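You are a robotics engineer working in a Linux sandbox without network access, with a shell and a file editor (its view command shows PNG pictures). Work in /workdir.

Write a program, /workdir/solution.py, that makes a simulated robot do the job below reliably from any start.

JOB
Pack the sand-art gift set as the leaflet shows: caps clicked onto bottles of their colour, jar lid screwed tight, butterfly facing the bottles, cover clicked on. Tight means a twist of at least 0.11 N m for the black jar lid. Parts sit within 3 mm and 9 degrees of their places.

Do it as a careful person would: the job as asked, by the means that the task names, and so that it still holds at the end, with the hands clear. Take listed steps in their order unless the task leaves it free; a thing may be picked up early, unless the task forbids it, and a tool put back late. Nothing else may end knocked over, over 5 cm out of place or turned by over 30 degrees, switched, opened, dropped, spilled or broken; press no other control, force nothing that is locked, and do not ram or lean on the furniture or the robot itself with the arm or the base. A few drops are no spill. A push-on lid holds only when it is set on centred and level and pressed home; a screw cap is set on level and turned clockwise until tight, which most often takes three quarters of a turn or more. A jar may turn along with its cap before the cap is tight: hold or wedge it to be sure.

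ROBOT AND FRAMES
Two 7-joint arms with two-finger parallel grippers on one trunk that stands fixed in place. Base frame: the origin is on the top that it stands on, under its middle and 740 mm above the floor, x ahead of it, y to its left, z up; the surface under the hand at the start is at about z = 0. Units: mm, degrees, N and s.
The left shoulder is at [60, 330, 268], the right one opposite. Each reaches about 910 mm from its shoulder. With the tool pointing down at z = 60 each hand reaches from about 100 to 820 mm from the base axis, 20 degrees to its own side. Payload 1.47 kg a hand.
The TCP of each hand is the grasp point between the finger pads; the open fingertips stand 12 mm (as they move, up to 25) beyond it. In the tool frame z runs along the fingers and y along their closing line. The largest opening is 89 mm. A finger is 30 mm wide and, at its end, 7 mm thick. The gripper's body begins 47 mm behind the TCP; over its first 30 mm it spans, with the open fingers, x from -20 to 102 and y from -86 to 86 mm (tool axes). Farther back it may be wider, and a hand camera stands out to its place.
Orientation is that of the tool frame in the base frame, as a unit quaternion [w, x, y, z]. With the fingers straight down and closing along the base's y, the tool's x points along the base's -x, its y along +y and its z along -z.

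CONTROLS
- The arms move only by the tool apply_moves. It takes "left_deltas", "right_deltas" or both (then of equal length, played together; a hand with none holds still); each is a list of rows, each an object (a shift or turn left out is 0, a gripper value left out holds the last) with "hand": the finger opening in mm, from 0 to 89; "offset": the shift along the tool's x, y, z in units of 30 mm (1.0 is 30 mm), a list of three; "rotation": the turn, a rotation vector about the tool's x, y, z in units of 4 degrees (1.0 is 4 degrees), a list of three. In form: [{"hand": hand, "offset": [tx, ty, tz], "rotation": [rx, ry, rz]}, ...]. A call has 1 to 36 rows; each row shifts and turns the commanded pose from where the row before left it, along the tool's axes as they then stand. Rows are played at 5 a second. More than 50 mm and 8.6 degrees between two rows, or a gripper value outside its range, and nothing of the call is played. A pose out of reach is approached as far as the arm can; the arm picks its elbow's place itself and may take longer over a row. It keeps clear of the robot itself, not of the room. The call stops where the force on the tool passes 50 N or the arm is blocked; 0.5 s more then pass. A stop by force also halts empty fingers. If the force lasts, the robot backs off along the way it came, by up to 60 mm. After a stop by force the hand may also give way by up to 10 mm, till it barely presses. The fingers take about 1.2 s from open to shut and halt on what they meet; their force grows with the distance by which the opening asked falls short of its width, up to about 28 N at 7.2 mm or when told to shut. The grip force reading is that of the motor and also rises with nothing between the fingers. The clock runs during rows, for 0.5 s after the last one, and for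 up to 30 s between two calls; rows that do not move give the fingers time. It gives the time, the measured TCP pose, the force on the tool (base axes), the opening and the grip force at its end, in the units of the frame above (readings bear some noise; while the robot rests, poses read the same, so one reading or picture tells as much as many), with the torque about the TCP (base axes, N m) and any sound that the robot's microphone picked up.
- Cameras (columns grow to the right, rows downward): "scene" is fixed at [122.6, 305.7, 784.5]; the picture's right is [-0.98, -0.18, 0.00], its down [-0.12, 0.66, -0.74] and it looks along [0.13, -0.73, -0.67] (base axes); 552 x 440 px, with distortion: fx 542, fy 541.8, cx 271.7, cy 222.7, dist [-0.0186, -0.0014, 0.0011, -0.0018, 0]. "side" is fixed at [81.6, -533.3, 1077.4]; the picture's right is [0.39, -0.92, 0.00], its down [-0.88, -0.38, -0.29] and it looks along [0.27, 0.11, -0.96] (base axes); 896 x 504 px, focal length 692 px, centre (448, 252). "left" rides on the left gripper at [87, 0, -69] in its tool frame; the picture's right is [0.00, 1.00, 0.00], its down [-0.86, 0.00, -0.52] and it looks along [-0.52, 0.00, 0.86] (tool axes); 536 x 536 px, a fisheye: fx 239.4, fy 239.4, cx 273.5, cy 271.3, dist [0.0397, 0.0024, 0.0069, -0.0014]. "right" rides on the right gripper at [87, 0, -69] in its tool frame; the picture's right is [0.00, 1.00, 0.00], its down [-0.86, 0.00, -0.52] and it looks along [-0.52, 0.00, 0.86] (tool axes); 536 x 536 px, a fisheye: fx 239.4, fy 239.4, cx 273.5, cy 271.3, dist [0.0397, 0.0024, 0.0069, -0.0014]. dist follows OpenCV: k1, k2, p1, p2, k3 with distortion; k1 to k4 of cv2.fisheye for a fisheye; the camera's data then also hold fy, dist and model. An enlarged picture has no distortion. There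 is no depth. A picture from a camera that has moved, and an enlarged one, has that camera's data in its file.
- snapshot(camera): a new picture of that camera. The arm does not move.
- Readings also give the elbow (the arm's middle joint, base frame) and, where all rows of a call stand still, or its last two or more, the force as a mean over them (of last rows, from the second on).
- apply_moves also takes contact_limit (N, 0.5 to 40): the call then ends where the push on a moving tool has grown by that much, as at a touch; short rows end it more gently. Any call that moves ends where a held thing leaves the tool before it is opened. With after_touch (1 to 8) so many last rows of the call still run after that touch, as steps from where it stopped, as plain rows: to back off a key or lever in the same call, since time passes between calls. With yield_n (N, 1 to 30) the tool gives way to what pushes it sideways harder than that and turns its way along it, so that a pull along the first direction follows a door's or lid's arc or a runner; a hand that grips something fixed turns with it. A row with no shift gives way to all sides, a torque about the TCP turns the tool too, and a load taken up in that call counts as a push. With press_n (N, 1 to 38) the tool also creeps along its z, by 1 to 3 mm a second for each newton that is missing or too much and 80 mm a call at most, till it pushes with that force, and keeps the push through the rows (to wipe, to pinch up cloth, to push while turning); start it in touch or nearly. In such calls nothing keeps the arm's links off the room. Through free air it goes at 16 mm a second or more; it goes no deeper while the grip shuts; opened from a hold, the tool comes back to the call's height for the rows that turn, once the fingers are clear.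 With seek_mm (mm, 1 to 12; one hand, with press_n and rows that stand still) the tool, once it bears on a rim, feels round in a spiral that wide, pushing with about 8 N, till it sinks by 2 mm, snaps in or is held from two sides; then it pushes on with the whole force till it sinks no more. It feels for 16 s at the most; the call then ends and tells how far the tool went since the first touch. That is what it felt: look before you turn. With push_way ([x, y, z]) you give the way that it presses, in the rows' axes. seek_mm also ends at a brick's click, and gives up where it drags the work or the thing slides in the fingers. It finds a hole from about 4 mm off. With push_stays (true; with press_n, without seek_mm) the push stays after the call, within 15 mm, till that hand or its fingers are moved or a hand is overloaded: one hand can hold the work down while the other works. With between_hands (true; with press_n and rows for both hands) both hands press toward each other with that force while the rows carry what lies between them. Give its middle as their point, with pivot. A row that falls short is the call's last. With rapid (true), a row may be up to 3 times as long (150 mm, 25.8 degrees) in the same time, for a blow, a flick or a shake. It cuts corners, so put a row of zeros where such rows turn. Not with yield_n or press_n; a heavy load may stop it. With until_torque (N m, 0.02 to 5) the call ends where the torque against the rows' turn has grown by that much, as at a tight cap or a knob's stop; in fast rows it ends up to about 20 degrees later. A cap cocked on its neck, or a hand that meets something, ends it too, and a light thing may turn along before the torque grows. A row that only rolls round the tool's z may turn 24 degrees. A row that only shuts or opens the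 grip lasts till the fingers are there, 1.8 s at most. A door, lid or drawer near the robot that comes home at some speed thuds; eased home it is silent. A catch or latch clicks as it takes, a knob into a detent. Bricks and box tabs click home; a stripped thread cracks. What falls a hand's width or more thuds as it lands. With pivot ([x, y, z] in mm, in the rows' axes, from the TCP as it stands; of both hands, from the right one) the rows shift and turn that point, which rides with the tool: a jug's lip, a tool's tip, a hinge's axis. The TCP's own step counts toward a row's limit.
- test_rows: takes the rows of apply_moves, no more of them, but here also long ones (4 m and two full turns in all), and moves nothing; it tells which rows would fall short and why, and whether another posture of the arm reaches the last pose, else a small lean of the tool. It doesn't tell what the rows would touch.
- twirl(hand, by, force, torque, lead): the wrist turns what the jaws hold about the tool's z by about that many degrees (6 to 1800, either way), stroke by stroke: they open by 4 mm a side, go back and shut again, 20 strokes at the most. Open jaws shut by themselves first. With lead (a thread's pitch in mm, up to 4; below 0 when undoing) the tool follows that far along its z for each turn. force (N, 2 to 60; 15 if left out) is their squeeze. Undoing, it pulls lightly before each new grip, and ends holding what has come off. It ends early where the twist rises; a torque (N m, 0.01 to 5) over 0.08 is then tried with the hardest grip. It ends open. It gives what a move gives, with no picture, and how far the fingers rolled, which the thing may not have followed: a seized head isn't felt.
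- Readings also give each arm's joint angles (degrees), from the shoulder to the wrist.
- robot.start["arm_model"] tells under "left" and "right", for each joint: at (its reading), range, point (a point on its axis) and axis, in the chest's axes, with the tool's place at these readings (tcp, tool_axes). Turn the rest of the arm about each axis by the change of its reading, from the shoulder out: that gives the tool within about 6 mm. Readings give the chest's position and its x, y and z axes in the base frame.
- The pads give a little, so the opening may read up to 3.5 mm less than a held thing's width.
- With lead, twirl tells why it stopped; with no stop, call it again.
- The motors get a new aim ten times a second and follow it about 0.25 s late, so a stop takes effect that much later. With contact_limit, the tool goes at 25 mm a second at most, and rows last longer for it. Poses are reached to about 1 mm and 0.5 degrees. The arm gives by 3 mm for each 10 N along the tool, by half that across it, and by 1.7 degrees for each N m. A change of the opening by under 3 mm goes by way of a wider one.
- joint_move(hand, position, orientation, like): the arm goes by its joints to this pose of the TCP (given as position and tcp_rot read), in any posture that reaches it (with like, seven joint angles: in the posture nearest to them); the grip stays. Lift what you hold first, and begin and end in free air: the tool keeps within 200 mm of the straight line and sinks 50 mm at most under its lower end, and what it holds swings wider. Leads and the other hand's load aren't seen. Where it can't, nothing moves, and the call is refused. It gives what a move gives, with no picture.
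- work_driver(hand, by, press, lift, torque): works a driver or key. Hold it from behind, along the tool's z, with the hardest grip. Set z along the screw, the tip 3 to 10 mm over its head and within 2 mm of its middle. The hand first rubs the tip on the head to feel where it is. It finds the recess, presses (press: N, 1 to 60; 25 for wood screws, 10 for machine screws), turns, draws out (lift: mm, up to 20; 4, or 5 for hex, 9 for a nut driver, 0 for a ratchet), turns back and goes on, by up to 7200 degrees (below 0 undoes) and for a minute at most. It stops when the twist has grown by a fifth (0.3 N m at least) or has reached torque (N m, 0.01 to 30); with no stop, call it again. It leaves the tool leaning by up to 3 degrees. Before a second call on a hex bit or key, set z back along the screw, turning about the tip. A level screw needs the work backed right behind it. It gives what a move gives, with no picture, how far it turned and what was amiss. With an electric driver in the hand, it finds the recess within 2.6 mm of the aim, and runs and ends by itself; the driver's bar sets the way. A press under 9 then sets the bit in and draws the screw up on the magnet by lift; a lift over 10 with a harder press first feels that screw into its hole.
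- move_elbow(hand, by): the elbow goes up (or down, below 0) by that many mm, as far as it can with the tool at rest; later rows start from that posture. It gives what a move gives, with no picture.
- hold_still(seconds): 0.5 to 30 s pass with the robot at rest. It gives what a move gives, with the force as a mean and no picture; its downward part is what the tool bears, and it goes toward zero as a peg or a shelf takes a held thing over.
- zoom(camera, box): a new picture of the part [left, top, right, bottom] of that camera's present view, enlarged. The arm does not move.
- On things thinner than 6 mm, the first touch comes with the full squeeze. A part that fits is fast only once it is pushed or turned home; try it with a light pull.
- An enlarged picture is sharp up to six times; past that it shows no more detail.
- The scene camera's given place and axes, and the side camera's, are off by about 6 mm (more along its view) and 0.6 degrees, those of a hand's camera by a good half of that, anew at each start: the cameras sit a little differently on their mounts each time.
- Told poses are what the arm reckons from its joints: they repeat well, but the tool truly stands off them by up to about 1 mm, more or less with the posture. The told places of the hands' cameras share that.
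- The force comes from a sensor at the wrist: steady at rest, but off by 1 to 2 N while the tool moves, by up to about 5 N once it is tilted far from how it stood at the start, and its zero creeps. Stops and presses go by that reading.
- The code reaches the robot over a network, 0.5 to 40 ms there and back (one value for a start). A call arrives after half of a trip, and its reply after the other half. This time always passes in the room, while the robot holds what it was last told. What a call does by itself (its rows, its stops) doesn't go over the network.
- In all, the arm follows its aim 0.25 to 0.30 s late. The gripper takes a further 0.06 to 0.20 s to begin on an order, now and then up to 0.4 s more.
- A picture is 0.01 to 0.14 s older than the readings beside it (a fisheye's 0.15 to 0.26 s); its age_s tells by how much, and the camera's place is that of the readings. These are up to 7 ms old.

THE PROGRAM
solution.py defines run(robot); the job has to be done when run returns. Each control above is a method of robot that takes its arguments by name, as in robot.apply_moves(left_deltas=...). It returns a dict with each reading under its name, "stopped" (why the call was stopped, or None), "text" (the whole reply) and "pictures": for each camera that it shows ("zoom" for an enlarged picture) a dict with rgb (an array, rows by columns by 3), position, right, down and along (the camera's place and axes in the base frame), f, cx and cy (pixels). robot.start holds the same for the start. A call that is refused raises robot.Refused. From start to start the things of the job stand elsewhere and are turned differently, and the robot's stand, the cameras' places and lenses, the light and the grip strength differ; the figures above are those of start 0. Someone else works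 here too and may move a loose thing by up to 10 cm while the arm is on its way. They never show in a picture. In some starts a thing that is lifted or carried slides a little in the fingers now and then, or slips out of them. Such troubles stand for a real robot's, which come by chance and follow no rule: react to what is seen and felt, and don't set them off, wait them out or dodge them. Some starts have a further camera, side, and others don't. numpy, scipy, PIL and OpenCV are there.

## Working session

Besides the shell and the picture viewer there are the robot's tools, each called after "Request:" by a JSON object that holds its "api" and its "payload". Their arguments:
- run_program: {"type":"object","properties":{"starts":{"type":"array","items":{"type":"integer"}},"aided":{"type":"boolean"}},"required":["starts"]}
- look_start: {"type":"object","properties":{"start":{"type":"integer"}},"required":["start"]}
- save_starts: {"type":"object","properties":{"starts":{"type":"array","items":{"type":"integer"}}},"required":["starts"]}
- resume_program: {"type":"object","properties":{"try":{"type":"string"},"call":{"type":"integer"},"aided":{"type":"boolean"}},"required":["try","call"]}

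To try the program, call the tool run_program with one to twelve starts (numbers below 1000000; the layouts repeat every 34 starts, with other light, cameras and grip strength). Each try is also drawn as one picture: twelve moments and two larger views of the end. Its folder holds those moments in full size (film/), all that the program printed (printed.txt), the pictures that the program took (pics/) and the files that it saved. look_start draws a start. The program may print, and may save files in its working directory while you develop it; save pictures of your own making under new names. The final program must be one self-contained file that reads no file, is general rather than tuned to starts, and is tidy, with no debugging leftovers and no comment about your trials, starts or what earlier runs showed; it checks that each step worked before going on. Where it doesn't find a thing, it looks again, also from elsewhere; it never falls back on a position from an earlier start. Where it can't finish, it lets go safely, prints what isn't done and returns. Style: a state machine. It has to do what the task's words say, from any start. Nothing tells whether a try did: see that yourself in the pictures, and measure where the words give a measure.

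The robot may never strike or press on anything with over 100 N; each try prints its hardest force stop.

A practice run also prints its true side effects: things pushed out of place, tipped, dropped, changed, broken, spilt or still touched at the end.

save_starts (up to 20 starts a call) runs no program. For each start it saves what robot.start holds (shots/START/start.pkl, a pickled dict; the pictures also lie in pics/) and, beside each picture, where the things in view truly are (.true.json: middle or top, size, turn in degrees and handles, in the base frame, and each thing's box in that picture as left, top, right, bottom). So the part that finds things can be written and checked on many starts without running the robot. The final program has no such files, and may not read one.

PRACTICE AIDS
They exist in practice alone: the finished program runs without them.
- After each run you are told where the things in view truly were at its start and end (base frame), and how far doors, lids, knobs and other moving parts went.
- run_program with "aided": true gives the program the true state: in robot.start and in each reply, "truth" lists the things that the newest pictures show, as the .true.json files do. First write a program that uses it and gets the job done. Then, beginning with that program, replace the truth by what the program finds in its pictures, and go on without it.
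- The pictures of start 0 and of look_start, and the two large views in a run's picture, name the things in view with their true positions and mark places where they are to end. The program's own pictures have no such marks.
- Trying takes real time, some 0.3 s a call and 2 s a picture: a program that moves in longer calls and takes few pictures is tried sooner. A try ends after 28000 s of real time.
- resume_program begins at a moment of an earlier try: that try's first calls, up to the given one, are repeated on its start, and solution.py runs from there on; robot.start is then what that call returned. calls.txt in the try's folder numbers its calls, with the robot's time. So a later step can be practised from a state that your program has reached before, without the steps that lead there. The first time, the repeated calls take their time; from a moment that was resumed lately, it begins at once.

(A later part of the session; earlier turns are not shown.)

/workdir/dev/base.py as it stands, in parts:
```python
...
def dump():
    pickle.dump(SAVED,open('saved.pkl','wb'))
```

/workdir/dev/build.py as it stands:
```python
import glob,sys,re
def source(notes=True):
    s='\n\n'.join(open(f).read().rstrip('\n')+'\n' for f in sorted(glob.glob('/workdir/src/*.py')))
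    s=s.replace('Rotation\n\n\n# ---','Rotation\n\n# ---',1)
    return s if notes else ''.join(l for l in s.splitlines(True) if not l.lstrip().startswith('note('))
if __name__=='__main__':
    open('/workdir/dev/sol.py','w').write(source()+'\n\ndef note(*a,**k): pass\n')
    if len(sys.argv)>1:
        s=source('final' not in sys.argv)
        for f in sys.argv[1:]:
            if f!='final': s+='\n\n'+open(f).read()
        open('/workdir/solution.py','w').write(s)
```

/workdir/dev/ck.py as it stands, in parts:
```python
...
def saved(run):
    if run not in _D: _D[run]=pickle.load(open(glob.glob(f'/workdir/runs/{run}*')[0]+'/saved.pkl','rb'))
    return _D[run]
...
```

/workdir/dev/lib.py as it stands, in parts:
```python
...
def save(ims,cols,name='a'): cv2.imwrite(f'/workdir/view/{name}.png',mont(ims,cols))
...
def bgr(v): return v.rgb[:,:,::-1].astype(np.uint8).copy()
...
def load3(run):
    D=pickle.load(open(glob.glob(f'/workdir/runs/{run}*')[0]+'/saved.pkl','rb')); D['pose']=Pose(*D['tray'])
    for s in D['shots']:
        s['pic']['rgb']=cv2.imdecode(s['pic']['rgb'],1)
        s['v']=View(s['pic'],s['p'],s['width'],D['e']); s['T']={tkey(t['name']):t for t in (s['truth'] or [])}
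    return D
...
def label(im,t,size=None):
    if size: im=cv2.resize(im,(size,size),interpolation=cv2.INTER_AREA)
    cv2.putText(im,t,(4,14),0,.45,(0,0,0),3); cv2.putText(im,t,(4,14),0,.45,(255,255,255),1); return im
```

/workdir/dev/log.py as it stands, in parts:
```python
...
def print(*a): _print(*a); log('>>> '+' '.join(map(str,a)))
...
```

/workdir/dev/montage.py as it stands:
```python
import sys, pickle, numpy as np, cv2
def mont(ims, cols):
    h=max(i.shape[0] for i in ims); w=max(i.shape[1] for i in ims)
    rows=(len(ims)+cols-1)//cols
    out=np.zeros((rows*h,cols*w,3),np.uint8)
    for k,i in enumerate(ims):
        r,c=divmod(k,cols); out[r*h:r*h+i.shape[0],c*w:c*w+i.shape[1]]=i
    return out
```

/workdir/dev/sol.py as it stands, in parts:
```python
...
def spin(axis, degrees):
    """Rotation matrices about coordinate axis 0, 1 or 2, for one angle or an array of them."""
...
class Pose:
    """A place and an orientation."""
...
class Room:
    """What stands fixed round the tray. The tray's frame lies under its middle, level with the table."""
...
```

```bash
cd /workdir && cat src/20_body.py src/30_motion.py
```

```text
# ---------------------------------------------------------------- the robot's body

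SHOULDERS = {"left": np.array([60.0, 330.0, 268.0]), "right": np.array([60.0, -330.0, 268.0])}
JOINT_SIGNS = {"left": np.array([-1, 1, -1, 1, -1, 1, -1]), "right": np.ones(7)}
JOINT_LOW = np.array([-175, -116, -175, -3, -175, -95, -175])
JOINT_HIGH = np.array([175, 118, 175, 181, 175, 178, 175])
LINK_OFFSETS = np.array([(0, 0, 0), (0, 0, 0), (0, 0, 293), (52.5, 0, 0), (-77.5, 0, 342.5),
                         (0, 0, 0), (-76, 0, 97), (0, 0, 150)], float)
LINK_CAPSULES = [  # link, the path of its middle line, radius
    (1, [(0, 0, 0), (0, 82, 0), (0, 82, 105), (0, 0, 105)], 53),
    (1, [(0, 0, 140), (0, 0, 220)], 46),
    (2, [(0, 0, -55), (52, 8, 0), (52, -40, 0)], 47),
    (3, [(0, -80, 0), (-77, -78, 85), (-77, 0, 85)], 46),
    (3, [(-77, 0, 120), (-77, 0, 180)], 41),
    (4, [(0, -12, -140), (0, -56, -80), (0, -56, -35)], 36),
    (5, [(0, -54, 0), (0, 16, 0)], 40),
    (5, [(-38, 0, 0), (-76, 0, 0), (-76, 0, 85)], 43),
]
COLUMN_BALLS = np.array([  # from the table up to a shoulder
    (21, 0, 27, 58), (12, 0, 68, 66), (3, 0, 143, 63), (0, 0, 189, 58), (0, 0, 261, 58), (-60, 0, 25, 48)], float)
TRUNK = [Solid(Pose((0, 0, 0)), (-120, -50, 0), (80, 50, 190)), Solid(Pose((0, 0, 0)), (-160, -35, 0), (0, 35, 950))]
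FULLY_OPEN = 89.0
CAMERA_MOUNT = Pose((86.7, 0, -69.3), spin(1, -31.1) @ spin(2, 90))


def link_balls():
    balls = []
    for link, path, radius in LINK_CAPSULES:
        path = np.array(path, float)
        balls.append((link, *path[0], radius))
        for a, b in zip(path, path[1:]):
            steps = int(np.ceil(np.linalg.norm(b - a) / 42))
            balls += [(link, *(a + (b - a) * (k + 1) / steps), radius) for k in range(steps)]
    balls = np.array(balls)
    return balls[:, 0].astype(int), balls[:, 1:4], balls[:, 4]


BALL_LINKS, BALL_CENTRES, BALL_RADII = link_balls()


def fingertip(width):
    """How far the fingertips stand beyond the TCP at this opening."""
    return np.sqrt(55 ** 2 - (width / 2 - 9) ** 2) - 30


def knuckle_at(width):
    return np.array([0, np.interp(width, [0, 25, 50, 89], [43, 54, 65, 78]),
                     np.interp(width, [0, 25, 50, 89], [-42, -48, -54, -68])])


def hand_balls(width):
    """Balls (x, y, z, radius) that cover the gripper closely, in the tool frame."""
    tip, half, knuckle = fingertip(width), width / 2, knuckle_at(width)
    pin = np.array([0, half + 9, tip - 47])
    finger = [(x, half + 3.5, tip - z, 3.5) for x in (-12, -4, 4, 12) for z in (3.3, 11, 20, 34)]
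    finger += [(x, half + y, tip - 0.3, 0.3) for x in (-14.7, 14.7) for y in (0.3, 6.7)]
    finger += [(x, half + 7, tip - z, 6) for x in (-3, 3) for z in (16, 30)]
    finger += [(*(pin + x * X), 10) for x in (-5, 5)] + [(*(pin + knuckle) / 2, 10), (*knuckle, 11)]
    side = finger + [(x, y, -55, 10) for x in (-11, 21) for y in (14, 42)]
    side += [(4, 22, -88, 31), (0, 12, -125, 38), (-46, 7, -91, 12), (-46, 7, -110, 12)]
    middle = [(0, 0, -160, 39), (0, -42, -165, 12), (91, 0, -82, 21), (68, 0, -101, 9), (50, 0, -112, 9)]
    side = np.array(side, float)
    return np.vstack([side, side * [1, -1, 1, 1], middle])


def guard_balls(width):
    """The coarser balls that the robot keeps clear of its own body."""
    tip, half = fingertip(width), width / 2
    side = np.array([(0, half - 3, tip - 16, 26), (0, half + 11, tip - 40, 21), (*knuckle_at(width), 13), (7, 19, -86, 46)])
    return np.vstack([side, side * [1, -1, 1, 1], (93, 0, -85, 22), (-42, 0, -100, 16), (0, 0, -150, 42)])


def hand_solids(tool, width):
    """Boxes that cover what the hand's camera sees of the hand."""
    tip, half = fingertip(width), width / 2
    boxes = [((-20, -95, -140), (36, 95, -44))]
    for side in (-1, 1):
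        for x, y0, y1, z0, z1 in ((17, half - 1, half + 9, tip - 44, tip + 2),
                                  (11, half, half + 16, tip - 44, tip - 8),
                                  (17, max(half - 20, 0), half + 45, -50, tip - 38)):
            boxes.append(((-x, min(side * y0, side * y1), z0), (x, max(side * y0, side * y1), z1)))
    return [Solid(tool, *box) for box in boxes]


def link_frames(side, q):
    """Origins and axes of the seven links and the tool, for rows of joint angles."""
    q = np.atleast_2d(q) * JOINT_SIGNS[side]
    p, R = np.tile(SHOULDERS[side], (len(q), 1)), np.tile(np.eye(3), (len(q), 1, 1))
    origins, axes = [], []
    for i, offset in enumerate(LINK_OFFSETS):
        p = p + R @ offset
        R = R @ (spin(2, 180) if i == 7 else spin(2 - i % 2, q[:, i]))
        origins.append(p)
        axes.append(R)
    return np.stack(origins, 1), np.stack(axes, 1)


def tool_pose(side, q):
    origins, axes = link_frames(side, q)
    return Pose(origins[0, 7], axes[0, 7])


def body_balls(side, q, carried):
    """Centres of the arm's balls, and of the balls that ride with the tool."""
    origins, axes = link_frames(side, q)
    centres = BALL_CENTRES * [1, JOINT_SIGNS[side][0], 1]
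    arm = origins[:, BALL_LINKS] + np.einsum("nbij,bj->nbi", axes[:, BALL_LINKS], centres)
    hand = origins[:, 7, None] + carried[:, :3] @ axes[:, 7].transpose(0, 2, 1)
    return arm, hand


def postures(side, pose, step=4.0):
    """The joint angles that put the tool at the pose, sampled over the last joint."""
    q7 = np.arange(-170.0, 171.0, step)
    R6 = pose.R @ spin(2, 180 - q7)
    wrist = pose.at(-LINK_OFFSETS[7]) - R6 @ LINK_OFFSETS[6] - SHOULDERS[side]
    upper, fore = LINK_OFFSETS[2] + LINK_OFFSETS[3], LINK_OFFSETS[4]
    cosine = (np.sum(wrist ** 2, 1) - upper @ upper - fore @ fore) / (
        2 * np.linalg.norm(upper) * np.linalg.norm(fore))
    u = unit(wrist)
    ux, uz = np.sum(u * R6[..., 0], 1), np.sum(u * R6[..., 2], 1)
    found = []
    with np.errstate(invalid="ignore", divide="ignore"):
        q4 = np.degrees(np.arccos(cosine) + np.arctan2(upper[0], upper[2]) - np.arctan2(fore[0], fore[2]))
        v = unit(spin(1, -q4) @ upper + fore)
        for flip in (1, -1):
            q6 = -np.degrees(np.arctan2(ux, uz) + flip * np.arccos(v[:, 2] / np.hypot(ux, uz)))
            R5 = R6 @ spin(1, -q6)
            z = R5[..., 2]
            x = (u - v[:, 2:] * z) / v[:, :1]
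            R4 = np.stack([x, np.cross(z, x), z], -1)
            q5 = np.degrees(np.arctan2(np.sum(R4[..., 1] * R5[..., 0], 1), np.sum(x * R5[..., 0], 1)))
            R3 = R4 @ spin(1, -q4)
            for s in (1, -1):
                q1, q2, q3 = np.degrees([np.arctan2(s * R3[:, 1, 2], s * R3[:, 0, 2]),
                                         s * np.arccos(R3[:, 2, 2]),
                                         np.arctan2(s * R3[:, 2, 1], -s * R3[:, 2, 0])])
                found.append(np.column_stack([q1, q2, q3, q4, q5, (q6 + 180) % 360 - 180, q7]))
    q = np.vstack(found) * JOINT_SIGNS[side]
    return q[np.all((q > JOINT_LOW + 4) & (q < JOINT_HIGH - 1), 1)]


def follow(side, q, pose, steps=3):
    """Where rows of joint angles end up when the tool goes to a nearby pose with the least motion."""
    q = np.array(q, float, ndmin=2)
    for k in range(steps + 2):
        origins, axes = link_frames(side, q)
        spins = np.stack([axes[:, i, :, 2 - i % 2] for i in range(7)], 1) * JOINT_SIGNS[side][:, None]
        jacobian = np.concatenate([np.cross(spins, origins[:, 7:] - origins[:, :7]) / 300, spins], 2)
        error = np.hstack([(pose.p - origins[:, 7]) / 300,
                           np.radians(turn_of(pose.R @ axes[:, 7].transpose(0, 2, 1)))])
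        gram = jacobian.transpose(0, 2, 1) @ jacobian + 1e-4 * np.eye(6)
        change = (jacobian @ np.linalg.solve(gram, error[..., None]))[..., 0]
        q += np.degrees(change) / max(steps - k, 1)
    return q


def self_gap(side, arm, hand, radii):
    """The least gap between parts of one arm that can meet."""
    def between(a, ra, b, rb):
        square = np.sum(a * a, 2)[:, :, None] + np.sum(b * b, 2)[:, None] - 2 * a @ b.transpose(0, 2, 1)
        return (np.sqrt(np.maximum(square, 0)) - ra[:, None] - rb).min((1, 2))

    near, fore, far = BALL_LINKS <= 1, (BALL_LINKS == 3) | (BALL_LINKS == 4), BALL_LINKS >= 4
    column = COLUMN_BALLS[None, :, :3] + SHOULDERS[side] * [1, 1, 0]
    outer, outer_radii = np.concatenate([arm[:, far], hand], 1), np.append(BALL_RADII[far], radii)
    return np.min([between(outer, outer_radii, column, COLUMN_BALLS[:, 3]),
                   between(outer, outer_radii, arm[:, near], BALL_RADII[near]),
                   between(hand, radii, arm[:, fore], BALL_RADII[fore])], 0)
# ---------------------------------------------------------------- planning and moving


class Trouble(Exception):
    """A step did not work."""


class NoWay(Trouble):
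    """The arm cannot get to where it was sent."""


class Space:
    """The room that one arm has, with a given opening and load."""

    def __init__(self, arm, solids, width, load=()):
        self.arm, self.side, self.solids = arm, arm.side, solids
        self.carried, self.guard = (np.vstack([balls(width), np.reshape(load, (-1, 4))])
                                    for balls in (hand_balls, guard_balls))

    def hand_gap(self, poses):
        p, R = np.array([o.p for o in poses]), np.array([o.R for o in poses])
        centres = p[:, None] + self.carried[:, :3] @ R.transpose(0, 2, 1)
        return clearance(centres, self.carried[:, 3], self.solids)

    def link_gap(self, q):
        """What the links have to spare, for rows of joint angles."""
        arm, hand = body_balls(self.side, q, self.guard)
        return np.minimum(clearance(arm, BALL_RADII, self.solids) - LINK_MARGIN,
                          self_gap(self.side, arm, hand, self.guard[:, 3]) - self.arm.self_margin)

    def gaps(self, q):
        hand = body_balls(self.side, q, self.carried)[1]
        return self.link_gap(q), clearance(hand, self.carried[:, 3], self.solids)

    def best_posture(self, pose, near, onward=()):
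        """A posture for the pose from which straight moves also reach the onward poses, and its cost."""
        q = postures(self.side, pose)
        costs = 0.25 * joint_distance(q, near) + np.linalg.norm((q - q.clip(EASY_LOW, EASY_HIGH)) * STRAIN, axis=1)
        costs += sum(3 * np.maximum(40 - joint_distance(q, other), 0) for other in self.arm.shunned)
        best = (None, np.inf)
        for batch in np.split(np.argsort(costs)[:48], (6, 20)):
            if not len(batch) or costs[batch[0]] >= best[1]:
                break
            end, spare = q[batch], self.link_gap(q[batch])
            for goal in onward:
                if np.any(spare > 0):
                    end = follow(self.side, end, goal)
                    inside = np.all((end > JOINT_LOW + 2) & (end < JOINT_HIGH - 1), 1)
                    inside &= np.linalg.norm(link_frames(self.side, end)[0][:, 7] - goal.p, axis=1) < 1
                    spare = np.where(inside, np.minimum(spare, self.link_gap(end)), -1)
            total = np.where(spare > 0, costs[batch] + 2 * np.maximum(20 - spare, 0), np.inf)
            best = min(best, (q[batch[np.argmin(total)]], total.min()), key=lambda pair: pair[1])
        return best

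    def route(self, start, goal, hub):
        """Postures that lead from start to goal along free straight lines in joint space.

        Detours rise and draw toward the hub. Away from both ends, the hand keeps a wide berth if it can.
        """
        ends = np.array([start, goal])
        tight = np.minimum(np.array(self.gaps(ends)) - 1, [[0], [TRAVEL_MARGIN]])

        def tolls(q):
            apart = np.maximum(np.abs(q[:, None] - ends).max(2) - 5, 0)
            links, hand = self.gaps(q)
            free = ((links > np.minimum((tight[0] + 0.3 * apart).min(1), 0))
                    & (hand > np.minimum((tight[1] + 0.3 * apart).min(1), TRAVEL_MARGIN)))
            wanted = np.minimum((tight[1] + 0.8 * apart).min(1), BERTH)
            return np.where(free, np.maximum(wanted - hand, 0), np.inf)

        def line_toll(a, b):
            q = np.linspace(a, b, int(np.abs(b - a).max() / 1.5) + 2)
            return tolls(q).sum() if np.isfinite(tolls(q[::5])).all() else np.inf

        if line_toll(start, goal) < 10:
            return [goal]
        for stops, scatter in ((3, 0), (8, 15), (16, 30)):
            seeds = np.linspace(start, goal, stops)
            seeds = np.vstack([ends, seeds + self.arm.dice.normal(0, scatter, seeds.shape) / JOINT_WEIGHTS])
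            nodes = detours(self.side, seeds[2:] if scatter == 0 else seeds, hub)
            path = cheapest_path(np.vstack([ends, nodes[tolls(nodes) < 12]]), line_toll)
            if path:
                return path
        raise NoWay("no free way for the arm")


LINK_MARGIN, TRAVEL_MARGIN, BERTH, SELF_MARGINS = 10.0, 16.0, 42.0, (5.0, 1.0, -2.0)
JOINT_WEIGHTS = np.array([1, 1, 1, 1, 0.7, 0.7, 0.35])
GIVE = np.array([0.15, 0.15, 0.3])  # mm for each newton on the tool
EASY_LOW, EASY_HIGH = np.array([(-70, -60, -25, 0, -25, 35, -150), (70, 60, 25, 168, 25, 120, 150)])
STRAIN = np.array([1, 1, 1, 3, 1, 3, 1])  # what a degree outside the easy range costs


def joint_distance(a, b):
    return np.linalg.norm((a - b) * JOINT_WEIGHTS, axis=-1)


def detours(side, q, hub):
    """Postures with the tool higher, or nearer to the hub, than in these, and the wrist well bent."""
    pulls, lifts = np.array(list(product((0, 0.2, 0.5, 1), (0, 40, 90, 160))) * len(q)).T[..., None]
    least_bend, q = min(q[:2, 5].min() - 3, 20), np.repeat(q, len(lifts) // len(q), 0)
    origins, axes = link_frames(side, q)
    q = follow(side, q, Pose(origins[:, 7] + pulls * (hub - origins[:, 7]) + lifts * UP, axes[:, 7]), 6)
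    return q[np.all((q > JOINT_LOW + 4) & (q < JOINT_HIGH - 2), 1) & (q[:, 5] > least_bend)]


def cheapest_path(nodes, line_toll):
    """The nodes that lead from the first to the second. Only promising lines are asked for their toll."""
    def shortest(lengths):
        onward, path = dijkstra(lengths, indices=1, return_predecessors=True)[1], [0]
        while onward[path[-1]] >= 0:
            path.append(onward[path[-1]])
        return list(zip(path, path[1:]))

    lengths = joint_distance(nodes[:, None], nodes) + 15
    known = np.zeros(lengths.shape, bool)
    for _ in range(250):
        untried = [line for line in shortest(np.where(known, lengths, 1.2 * lengths)) if not known[line]]
        for i, j in untried:
            lengths[i, j] = lengths[j, i] = lengths[i, j] + line_toll(nodes[i], nodes[j])
            known[i, j] = known[j, i] = True
        if not untried:
            break
    return [nodes[j] for _, j in shortest(np.where(known, lengths, np.inf))]


class Arm:
    """One arm: its latest readings, its moves, and the postures in which a step has just gone wrong."""

    def __init__(self, robot, side):
        self.robot, self.side = robot, side
        self.mount_error, self.sounds = np.zeros(6), ""
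        self.shunned, self.self_margin, self.dice = [], SELF_MARGINS[0], np.random.default_rng(0)
        self.read(robot.start)
        self.aim, self.goal, self.free_force = self.pose, self.q, self.force
        self.first_view = self.view_in(robot.start, side)

    def read(self, reply):
        def value(name):
            return np.array(reply[f"{self.side}_{name}"], float)

        self.pose = Pose(value("position"), Rotation.from_quat(np.roll(value("tcp_rot"), -1)).as_matrix())
        self.force, self.torque, self.q = value("contact_force"), value("torque"), value("joint angles")
        self.width, self.squeeze = float(value("gripper_width")), float(value("grip_force"))
        self.stopped, self.text = reply.get("stopped"), reply["text"]
        self.sounds += str(reply.get("heard") or "")

    def solids(self):
        """Cylinders that cover the arm as it stands."""
        centres = body_balls(self.side, self.q, np.zeros((1, 4)))[0][0]
        return ([Solid.cylinder(Pose(p), r, -r, r) for p, r in zip(centres[::2], BALL_RADII[::2] + 12)]
                + [Solid.cylinder(self.pose, 112, -170, 30),
                   Solid.cylinder(Pose(SHOULDERS[self.side]), 64, -SHOULDERS[self.side][2], 0)])

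    def rows_to(self, goal, step):
        """Rows that take the commanded pose straight to the goal."""
        shift, twist = goal.p - self.aim.p, turn_of(self.aim.R.T @ goal.R)
        n = int(max(1, np.ceil(np.linalg.norm(shift) / step), np.ceil(np.linalg.norm(twist) / 8)))
        return [{"offset": (shift @ self.aim.R @ turn(twist * k / n) / n / 30).tolist(),
                 "rotation": (twist / n / 4).tolist()} for k in range(n)]

    def play(self, rows, **options):
        self.read(self.robot.apply_moves(**{self.side + "_deltas": rows}, **options))

    def line(self, goal, step=25.0, **options):
        """Moves the tool straight to the goal. Tells whether it got there without a stop."""
        rows = self.rows_to(goal, step)
        for k in range(0, len(rows), 36):
            self.play(rows[k:k + 36], **options)
            if self.stopped or "out of reach" in self.text:
                self.aim = self.pose
                return False
        self.aim = goal
        return True

    def place(self, goal):
        """Moves the tool to the goal, and makes up for what it falls short."""
        if not self.line(goal, contact_limit=10):
            raise Trouble("the hand was stopped in free air")
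        miss = goal.p - self.pose.p
        if np.linalg.norm(miss) > 0.25:
            self.line(goal + miss)
            self.aim = goal

    def lower(self, goal, force, step=3.0):
        """Lowers the tool toward the goal till it meets this force. Tells how far short it stopped."""
        self.line(goal, step, contact_limit=force)
        return self.pose.p[2] - goal.p[2]

    def press(self, force, rows=({},) * 5, **options):
        """Pushes straight down with this force while the rows are played."""
        self.play(list(rows), press_n=force, push_way=(-UP @ self.pose.R).tolist(), **options)

    def ease(self):
        """Takes the push off after a press."""
        self.play([{"offset": ((self.force - self.free_force) @ self.pose.R * GIVE / 30).tolist()}])
        self.aim = self.pose

    def tare(self):
        """Takes the force at rest as zero, and listens anew."""
        self.rest()
        self.free_force, self.sounds = self.force, ""

    def heard_click(self):
        return "snap" in self.sounds or "click" in self.sounds

    def grip(self, width):
        self.play([{"hand": float(np.clip(width, 0, FULLY_OPEN))}])

    def rest(self, seconds=0.5):
        self.read(self.robot.hold_still(seconds=seconds))

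    def view_in(self, reply, name):
        return View(reply["pictures"][name], self.pose.p, self.width, self.mount_error)

    def snapshot(self):
        return self.view_in(self.robot.snapshot(camera=self.side), self.side)

    def zoom(self, target, radius):
        """An enlarged view of a ball round the target."""
        lens, local = self.first_view, camera_on(self.pose, self.mount_error).local(target)
        half = np.clip(lens.focal[0] * radius / np.linalg.norm(local), 45, 150)
        middle = np.clip(lens.project(lens.pose.at(local)), half + 1, len(lens.rgb) - half - 1)
        box = np.round(np.append(middle - half, middle + half)).astype(int).tolist()
        return self.view_in(self.robot.zoom(camera=self.side, box=box), "zoom")

    def travel(self, goal, space, hub):
        """Takes the arm to a posture through free air."""
        self.goal = goal
        for _ in range(4):
            if all(self.hop_to(q) for q in space.route(self.q, goal, hub)):
                return
        raise NoWay("the arm does not get there")

    def hop_to(self, goal):
        """Goes straight in joint space, in shorter hops where long ones are refused. Tells whether it got there."""
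        length = np.max(np.abs(goal - self.q) * JOINT_WEIGHTS)
        if length < 55:
            pose = tool_pose(self.side, goal)
            try:
                self.read(self.robot.joint_move(
                    hand=self.side, position=pose.p.tolist(), like=goal.tolist(),
                    orientation=np.roll(Rotation.from_matrix(pose.R).as_quat(), 1).tolist()))
            except self.robot.Refused:
                if length < 6:
                    return False
            else:
                self.aim = self.pose if self.stopped else pose
                if self.stopped:
                    raise Trouble("the arm met something on its way")
                return joint_distance(self.q, goal) < 40
        return all(self.hop_to(q) for q in np.linspace(self.q, goal, max(int(length / 45), 1) + 2)[1:])
```

```bash
cd /workdir/dev && cat lib.py && grep -n -i "tube" ../runs/036_start179/log.txt | cut -c1-220 | head -70; cat brief.sh
```

```text
import sys,pickle; sys.path.insert(0,'/workdir/dev')
from sol import *
from montage import mont
np.set_printoptions(precision=2,suppress=True,linewidth=160)
def load(run):
    D=pickle.load(open(f'/workdir/runs/{run}/saved.pkl','rb'))
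    for s in D['shots']:
        s['v']=View(s['pic'],s['p'],s['width'],np.zeros(6)); s['T']={t['name']:t for t in (s['truth'] or [])}
    vs=[s['v'] for s in D['shots'] if s['tag']=='tray']; e,tray,_=calibrate(vs,spot_tray(vs[0])[1])
    e,tray,_=calibrate(vs+[s['v'] for s in D['shots'] if s['tag']=='survey' and s['v'].bend is not None],tray)
    for s in D['shots']: s['v'].pose=camera_on(s['v'].tool,e)
    D['e'],D['pose']=e,tray
    return D
def shape_of(n):
    c=n.split()[0]
    return BOTTLE if 'bottle' in n else CAP if 'cap' in n else LID if 'lid' in n else JAR if 'jar' in n else FUNNEL if 'funnel' in n else TUBE if 'tube' in n else BRUSH
def draw(v,shape,pose,im=None,solids=(),r=16):
    im=v.rgb[:,:,::-1].astype(np.uint8).copy() if im is None else im
    pts=pose.at(shape.edges(pose.local(v.pose.p))[0])
    for u in v.project(pts[v.sees(pts,solids)]): cv2.circle(im,tuple((u*16).round().astype(int)),r,(255,255,0),-1,cv2.LINE_AA,4)
    return im
def plane(v,o,ex,ey,u0,u1,v0,v1,res,step=5,gain=1.):
    U,V=np.meshgrid(np.arange(u0,u1,1/res),np.arange(v1,v0,-1/res))
    im=np.clip(v.colours(v.project(o+U[...,None]*ex+V[...,None]*ey))[:,:,::-1]*gain,0,255).astype(np.uint8).copy()
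    for u in range(int(np.ceil(u0/step))*step,int(u1),step):
        c=int(round((u-u0)*res))
        if u%(2*step)==0: cv2.putText(im,str(u),(c-8,10),0,.35,(255,255,0),1)
        for w in range(int(np.ceil(v0/step))*step,int(v1),step):
            r=int(round((v1-w)*res)); cv2.drawMarker(im,(c,r),(255,255,0),cv2.MARKER_CROSS,3,1)
    for w in range(int(np.ceil(v0/step))*step,int(v1),step):
        if w%(2*step)==0: cv2.putText(im,str(w),(2,int(round((v1-w)*res))+4),0,.35,(255,255,0),1)
    return im
def save(ims,cols,name='a'): cv2.imwrite(f'/workdir/view/{name}.png',mont(ims,cols))
def load2(run):
    D=pickle.load(open(f'/workdir/runs/{run}/saved.pkl','rb')); D['pose']=Pose(*D['tray'])
    for s in D['shots']:
        s['v']=View(s['pic'],s['p'],s['width'],D['e']); s['T']={t['name']:t for t in (s['truth'] or [])}
    return D
def bgr(v): return v.rgb[:,:,::-1].astype(np.uint8).copy()
import glob
def load3(run):
    D=pickle.load(open(glob.glob(f'/workdir/runs/{run}*')[0]+'/saved.pkl','rb')); D['pose']=Pose(*D['tray'])
    for s in D['shots']:
        s['pic']['rgb']=cv2.imdecode(s['pic']['rgb'],1)
        s['v']=View(s['pic'],s['p'],s['width'],D['e']); s['T']={tkey(t['name']):t for t in (s['truth'] or [])}
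    return D
def tkey(n):
    w=n.split(); return w[0]+' '+w[-1] if w[-1] in('bottle','cap') else 'card' if 'card' in n else w[-1]
def label(im,t,size=None):
    if size: im=cv2.resize(im,(size,size),interpolation=cv2.INTER_AREA)
    cv2.putText(im,t,(4,14),0,.45,(0,0,0),3); cv2.putText(im,t,(4,14),0,.45,(255,255,255),1); return im
19:    tube [-236.  235.    7.] err[ 8.  -0.2 -2. ] tilt 88/90
31:  gone shares={'green cap': 0.9, 'blue cap': 0.91, 'tube': 0.36, 'brush': 0.0, 'card': 0.91, 'cover': 0.0}
217:  gone shares={'jar': 0.96, 'tube': 0.0, 'brush': 0.78}
252:    tube [-236.  234.    7.] err[ 8.  -0.7 -2.1] tilt 91/90
276:    tube [-236.  235.    6.] err[ 7.7  0.1 -3.4] tilt 89/90
407:[726 p142 t946 cpu108] INSPECT tube
409:>>> INSPECT, tube: not where it was seen
410:[734 p144 t954 cpu109] RECOVER tube
411:[735 p144 t957 cpu109] SURVEY tube
412:    tube [-138.  131.   46.] err[ 106.1 -103.8   37.1] tilt 0/90
416:[760 p151 t985 cpu114] CHOOSE tube
417:[760 p151 t985 cpu114] INSPECT tube
419:>>> INSPECT, tube: not where it was seen
420:[766 p153 t995 cpu114] RECOVER tube
421:[767 p153 t998 cpu114] SURVEY tube
422:    tube [-236.  235.    7.] err[ 8.2 -0.4 -2.1] tilt 88/90
426:[790 p160 t1023 cpu119] CHOOSE tube
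427:[790 p160 t1023 cpu119] INSPECT tube
430:[797 p162 t1037 cpu120] PLAN tube
435:[803 p164 t1045 cpu125] APPROACH tube
438:[809 p166 t1053 cpu125] TAKE tube
440:[816 p166 t1062 cpu125] CARRY tube
442:[821 p167 t1068 cpu125] SET_DOWN tube
443:[824 p167 t1073 cpu125] RELEASE tube
444:[826 p167 t1075 cpu125] CHOOSE tube
445:[826 p167 t1075 cpu125] INSPECT tube
447:>>> INSPECT, tube: not where it was seen
448:[833 p169 t1085 cpu126] RECOVER tube
449:[834 p169 t1088 cpu126] SURVEY tube
450:    tube [-154.  262.   23.] err[-78.6 457.    2.3] tilt 85/90
454:[858 p176 t1118 cpu130] CHOOSE tube
455:[858 p176 t1118 cpu131] INSPECT tube
458:[866 p178 t1133 cpu131] PLAN tube
463:>>> PLAN, tube: no way to take it
464:[873 p180 t1170 cpu204] RECOVER tube
465:[873 p180 t1170 cpu204] SURVEY tube
466:    tube [21. 60. 46.] err[ 96.  255.2  24.9] tilt 86/90
470:[896 p187 t1224 cpu209] CHOOSE tube
471:[896 p187 t1224 cpu209] INSPECT tube
473:>>> INSPECT, tube: not where it was seen
474:[903 p189 t1239 cpu210] RECOVER tube
475:[904 p189 t1242 cpu210] SURVEY tube
476:    tube [-138.  262.   24.] err[-62.4 457.3   3.1] tilt 85/90
480:[928 p196 t1268 cpu214] CHOOSE tube
481:[928 p196 t1268 cpu215] INSPECT tube
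483:>>> INSPECT, tube: not where it was seen
484:[936 p198 t1283 cpu215] RECOVER tube
485:[937 p198 t1286 cpu215] SURVEY tube
486:    tube [-151.  255.   12.] err[-76.  450.2  -9. ] tilt 105/90
490:[961 p205 t1313 cpu220] CHOOSE tube
491:[961 p205 t1313 cpu220] INSPECT tube
494:[969 p207 t1329 cpu221] PLAN tube
499:>>> PLAN, tube: no way to take it
500:[977 p209 t1352 cpu251] RECOVER tube
501:[977 p209 t1352 cpu251] SURVEY tube
502:    tube [21. 52. 47.] err[ 95.9 246.6  26. ] tilt 83/90
506:[1002 p216 t1399 cpu255] CHOOSE tube
507:[1002 p216 t1399 cpu255] INSPECT tube
510:[1009 p218 t1413 cpu256] PLAN tube
512:[1009 p218 t1413 cpu256] APPROACH tube
514:>>> APPROACH, tube: no longer there
515:[1014 p219 t1420 cpu256] FINISH tube
516:>>> Not done: tube, brush, card, cover
#!/bin/bash
# condensed log: drops state lines and survey listings
grep -v -E '^\[|^    [a-z ]+ \[|  gone|  settled' "$@" | cut -c1-190
```

```bash
cd /workdir/dev && python3 build.py >/dev/null 2>&1; cd /workdir && python3 dev/build.py; cd dev; cat > t1.py <<'E'
from lib import *
D=load3('036_start179'); ims=[]
for i in (142,143,160,161,167,168):
    s=D['shots'][i]; print(i,s['tag'],s['T'].get('tube'))
    ims.append(label(bgr(s['v']),str(i),440))
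D2=load3('036_start170')
for i,s in enumerate(D2['shots']):
    if s['tag']=='INSPECT tube' or s['tag']=='CHECK tube': ims.append(label(bgr(s['v']),'170:'+str(i),440))
save(ims[:9],3)
E
python3 t1.py
```

```text
142 INSPECT tube {'name': 'stick tube', 'centre': [172.0, 72.0, 9.0], 'size': [18.0, 18.0, 68.0], 'yaw': 89.0, 'tilt': 90, 'foot_top_z': [-3.0, 22.0]}
143 INSPECT tube {'name': 'stick tube', 'centre': [172.0, 72.0, 9.0], 'size': [18.0, 18.0, 68.0], 'yaw': 89.0, 'tilt': 90, 'foot_top_z': [-3.0, 22.0]}
160 INSPECT tube {'name': 'stick tube', 'centre': [172.0, 72.0, 9.0], 'size': [18.0, 18.0, 68.0], 'yaw': 89.0, 'tilt': 90, 'foot_top_z': [-3.0, 22.0]}
161 INSPECT tube {'name': 'stick tube', 'centre': [172.0, 72.0, 9.0], 'size': [18.0, 18.0, 68.0], 'yaw': 89.0, 'tilt': 90, 'foot_top_z': [-3.0, 22.0]}
167 INSPECT tube {'name': 'stick tube', 'centre': [341.0, -358.0, 21.0], 'size': [18.0, 18.0, 68.0], 'yaw': -60.0, 'tilt': 90, 'foot_top_z': [9.0, 34.0]}
168 INSPECT tube {'name': 'stick tube', 'centre': [341.0, -358.0, 21.0], 'size': [18.0, 18.0, 68.0], 'yaw': -60.0, 'tilt': 90, 'foot_top_z': [9.0, 34.0]}
```

View /workdir/view/a.png

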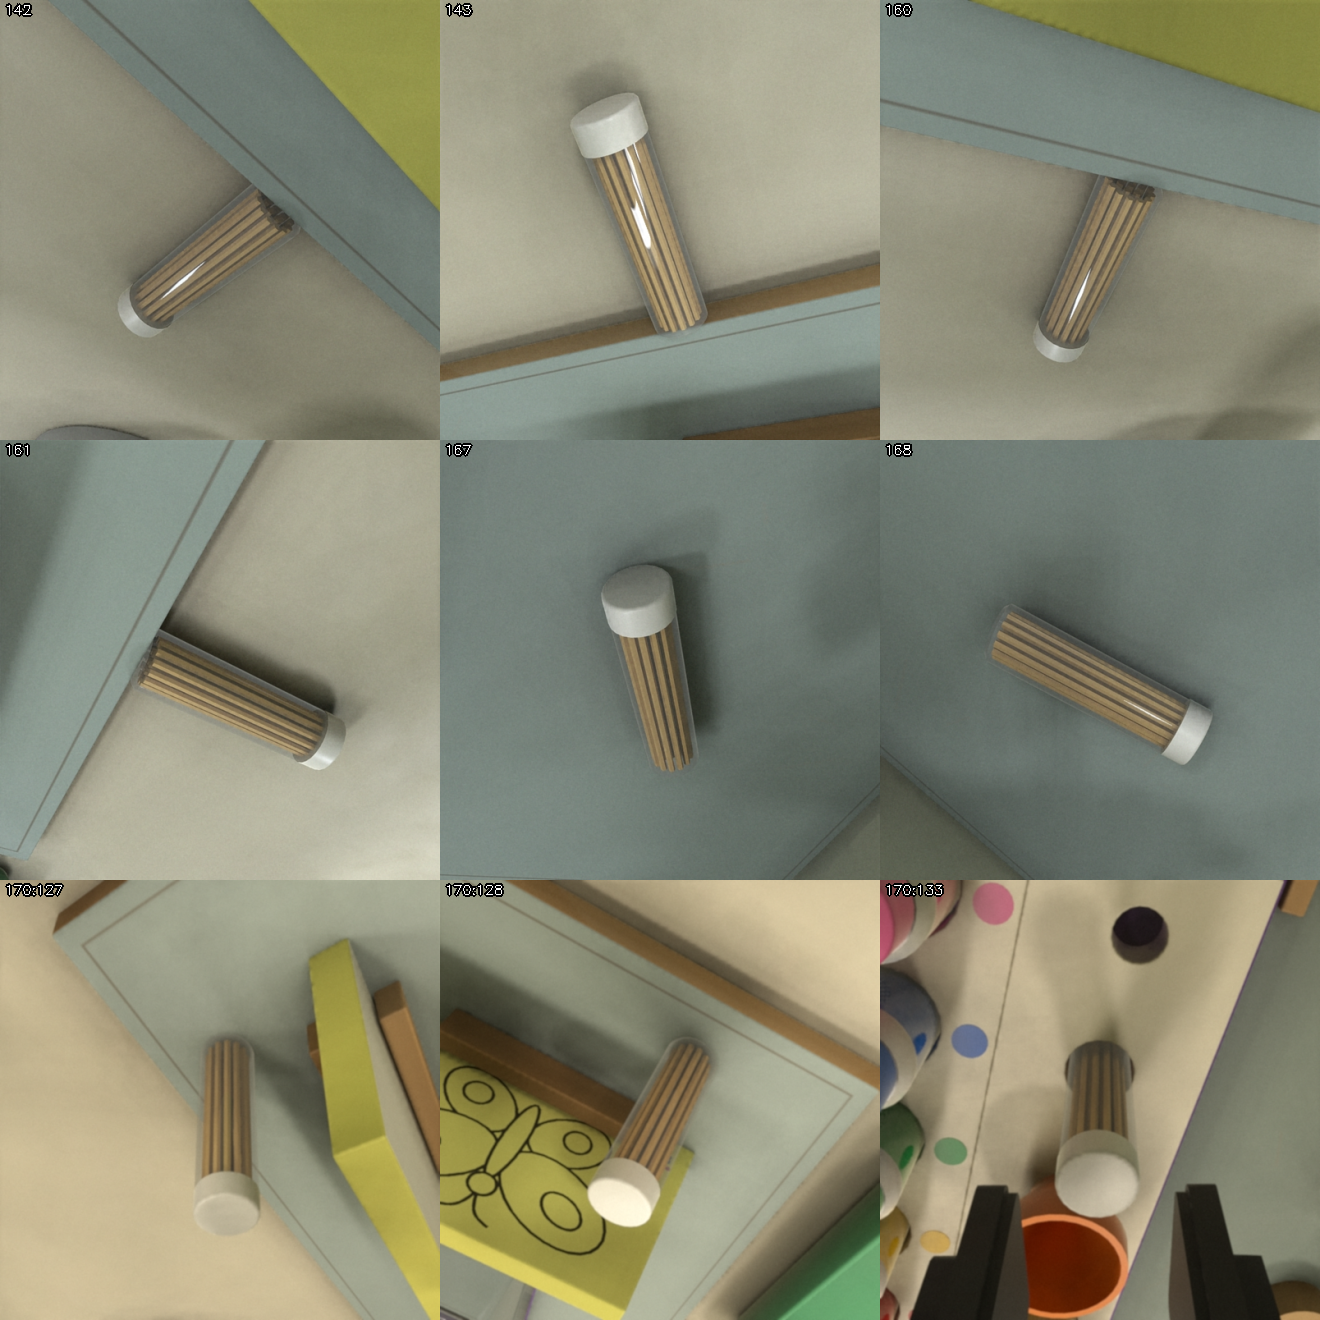

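```bash
cd /workdir/dev; ls -d ../runs/03[3-6]* | tr '\n' ' '; cat > t2.py <<'E'
from lib import *
import os
def true_pose(t,shape):
    out=[]
    if t['tilt']<3: return [Pose(np.array(t['centre'])-[0,0,shape.height/2])]
    for yaw in (t['yaw']+k for k in (0,90,180,270)):
        R=spin(2,yaw)@spin(1,t['tilt']); out.append(Pose(np.array(t['centre'])-R@shape.middle,R))
    return out
REC=[]
for run in sorted(glob.glob('/workdir/runs/03[3-6]_*')):
    run=run.split('/')[-1]
    if not os.path.exists(f'/workdir/runs/{run}/saved.pkl'): continue
    D=load3(run); room=Room(D['pose'])
    if D['white'] is None: continue
    keep=[]
    for i,s in enumerate(D['shots']):
        t=s['T'].get('tube')
        if not t or not (s['tag'] in('INSPECT tube','APPROACH tube','CHECK tube','SURVEY ','SURVEY tube')): continue
        keep.append(dict(i=i,tag=s['tag'],pic=dict(s['pic'],rgb=cv2.imencode('.png',s['pic']['rgb'])[1]),p=s['p'],width=s['width'],T=s['T']))
    REC.append(dict(run=run,shots=keep,e=D['e'],tray=D['tray'],white=D['white']))
    print(run,len(keep),end='; ')
pickle.dump(REC,open('tube.pkl','wb'))
E
time python3 t2.py
```

```text
../runs/033_start136 ../runs/033_start139 ../runs/033_start140 ../runs/033_start145 ../runs/033_start146 ../runs/033_start147 ../runs/033_start150 ../runs/033_start151 ../runs/033_start168 ../runs/034_start145 ../runs/035_start145 ../runs/036_start170 ../runs/036_start179 ../runs/036_start180 ../runs/036_start181 ../runs/036_start184 ../runs/036_start202 033_start136 7; 033_start139 12; 033_start140 12; 033_start145 7; 033_start146 12; 033_start147 7; 033_start150 7; 033_start151 11; 033_start168 7; 034_start145 0; 035_start145 0; 036_start170 12; 036_start179 77; 036_start180 12; 036_start181 11; 036_start184 12; 036_start202 12; 
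real	0m22.046s
user	0m17.883s
sys	0m2.482s
```

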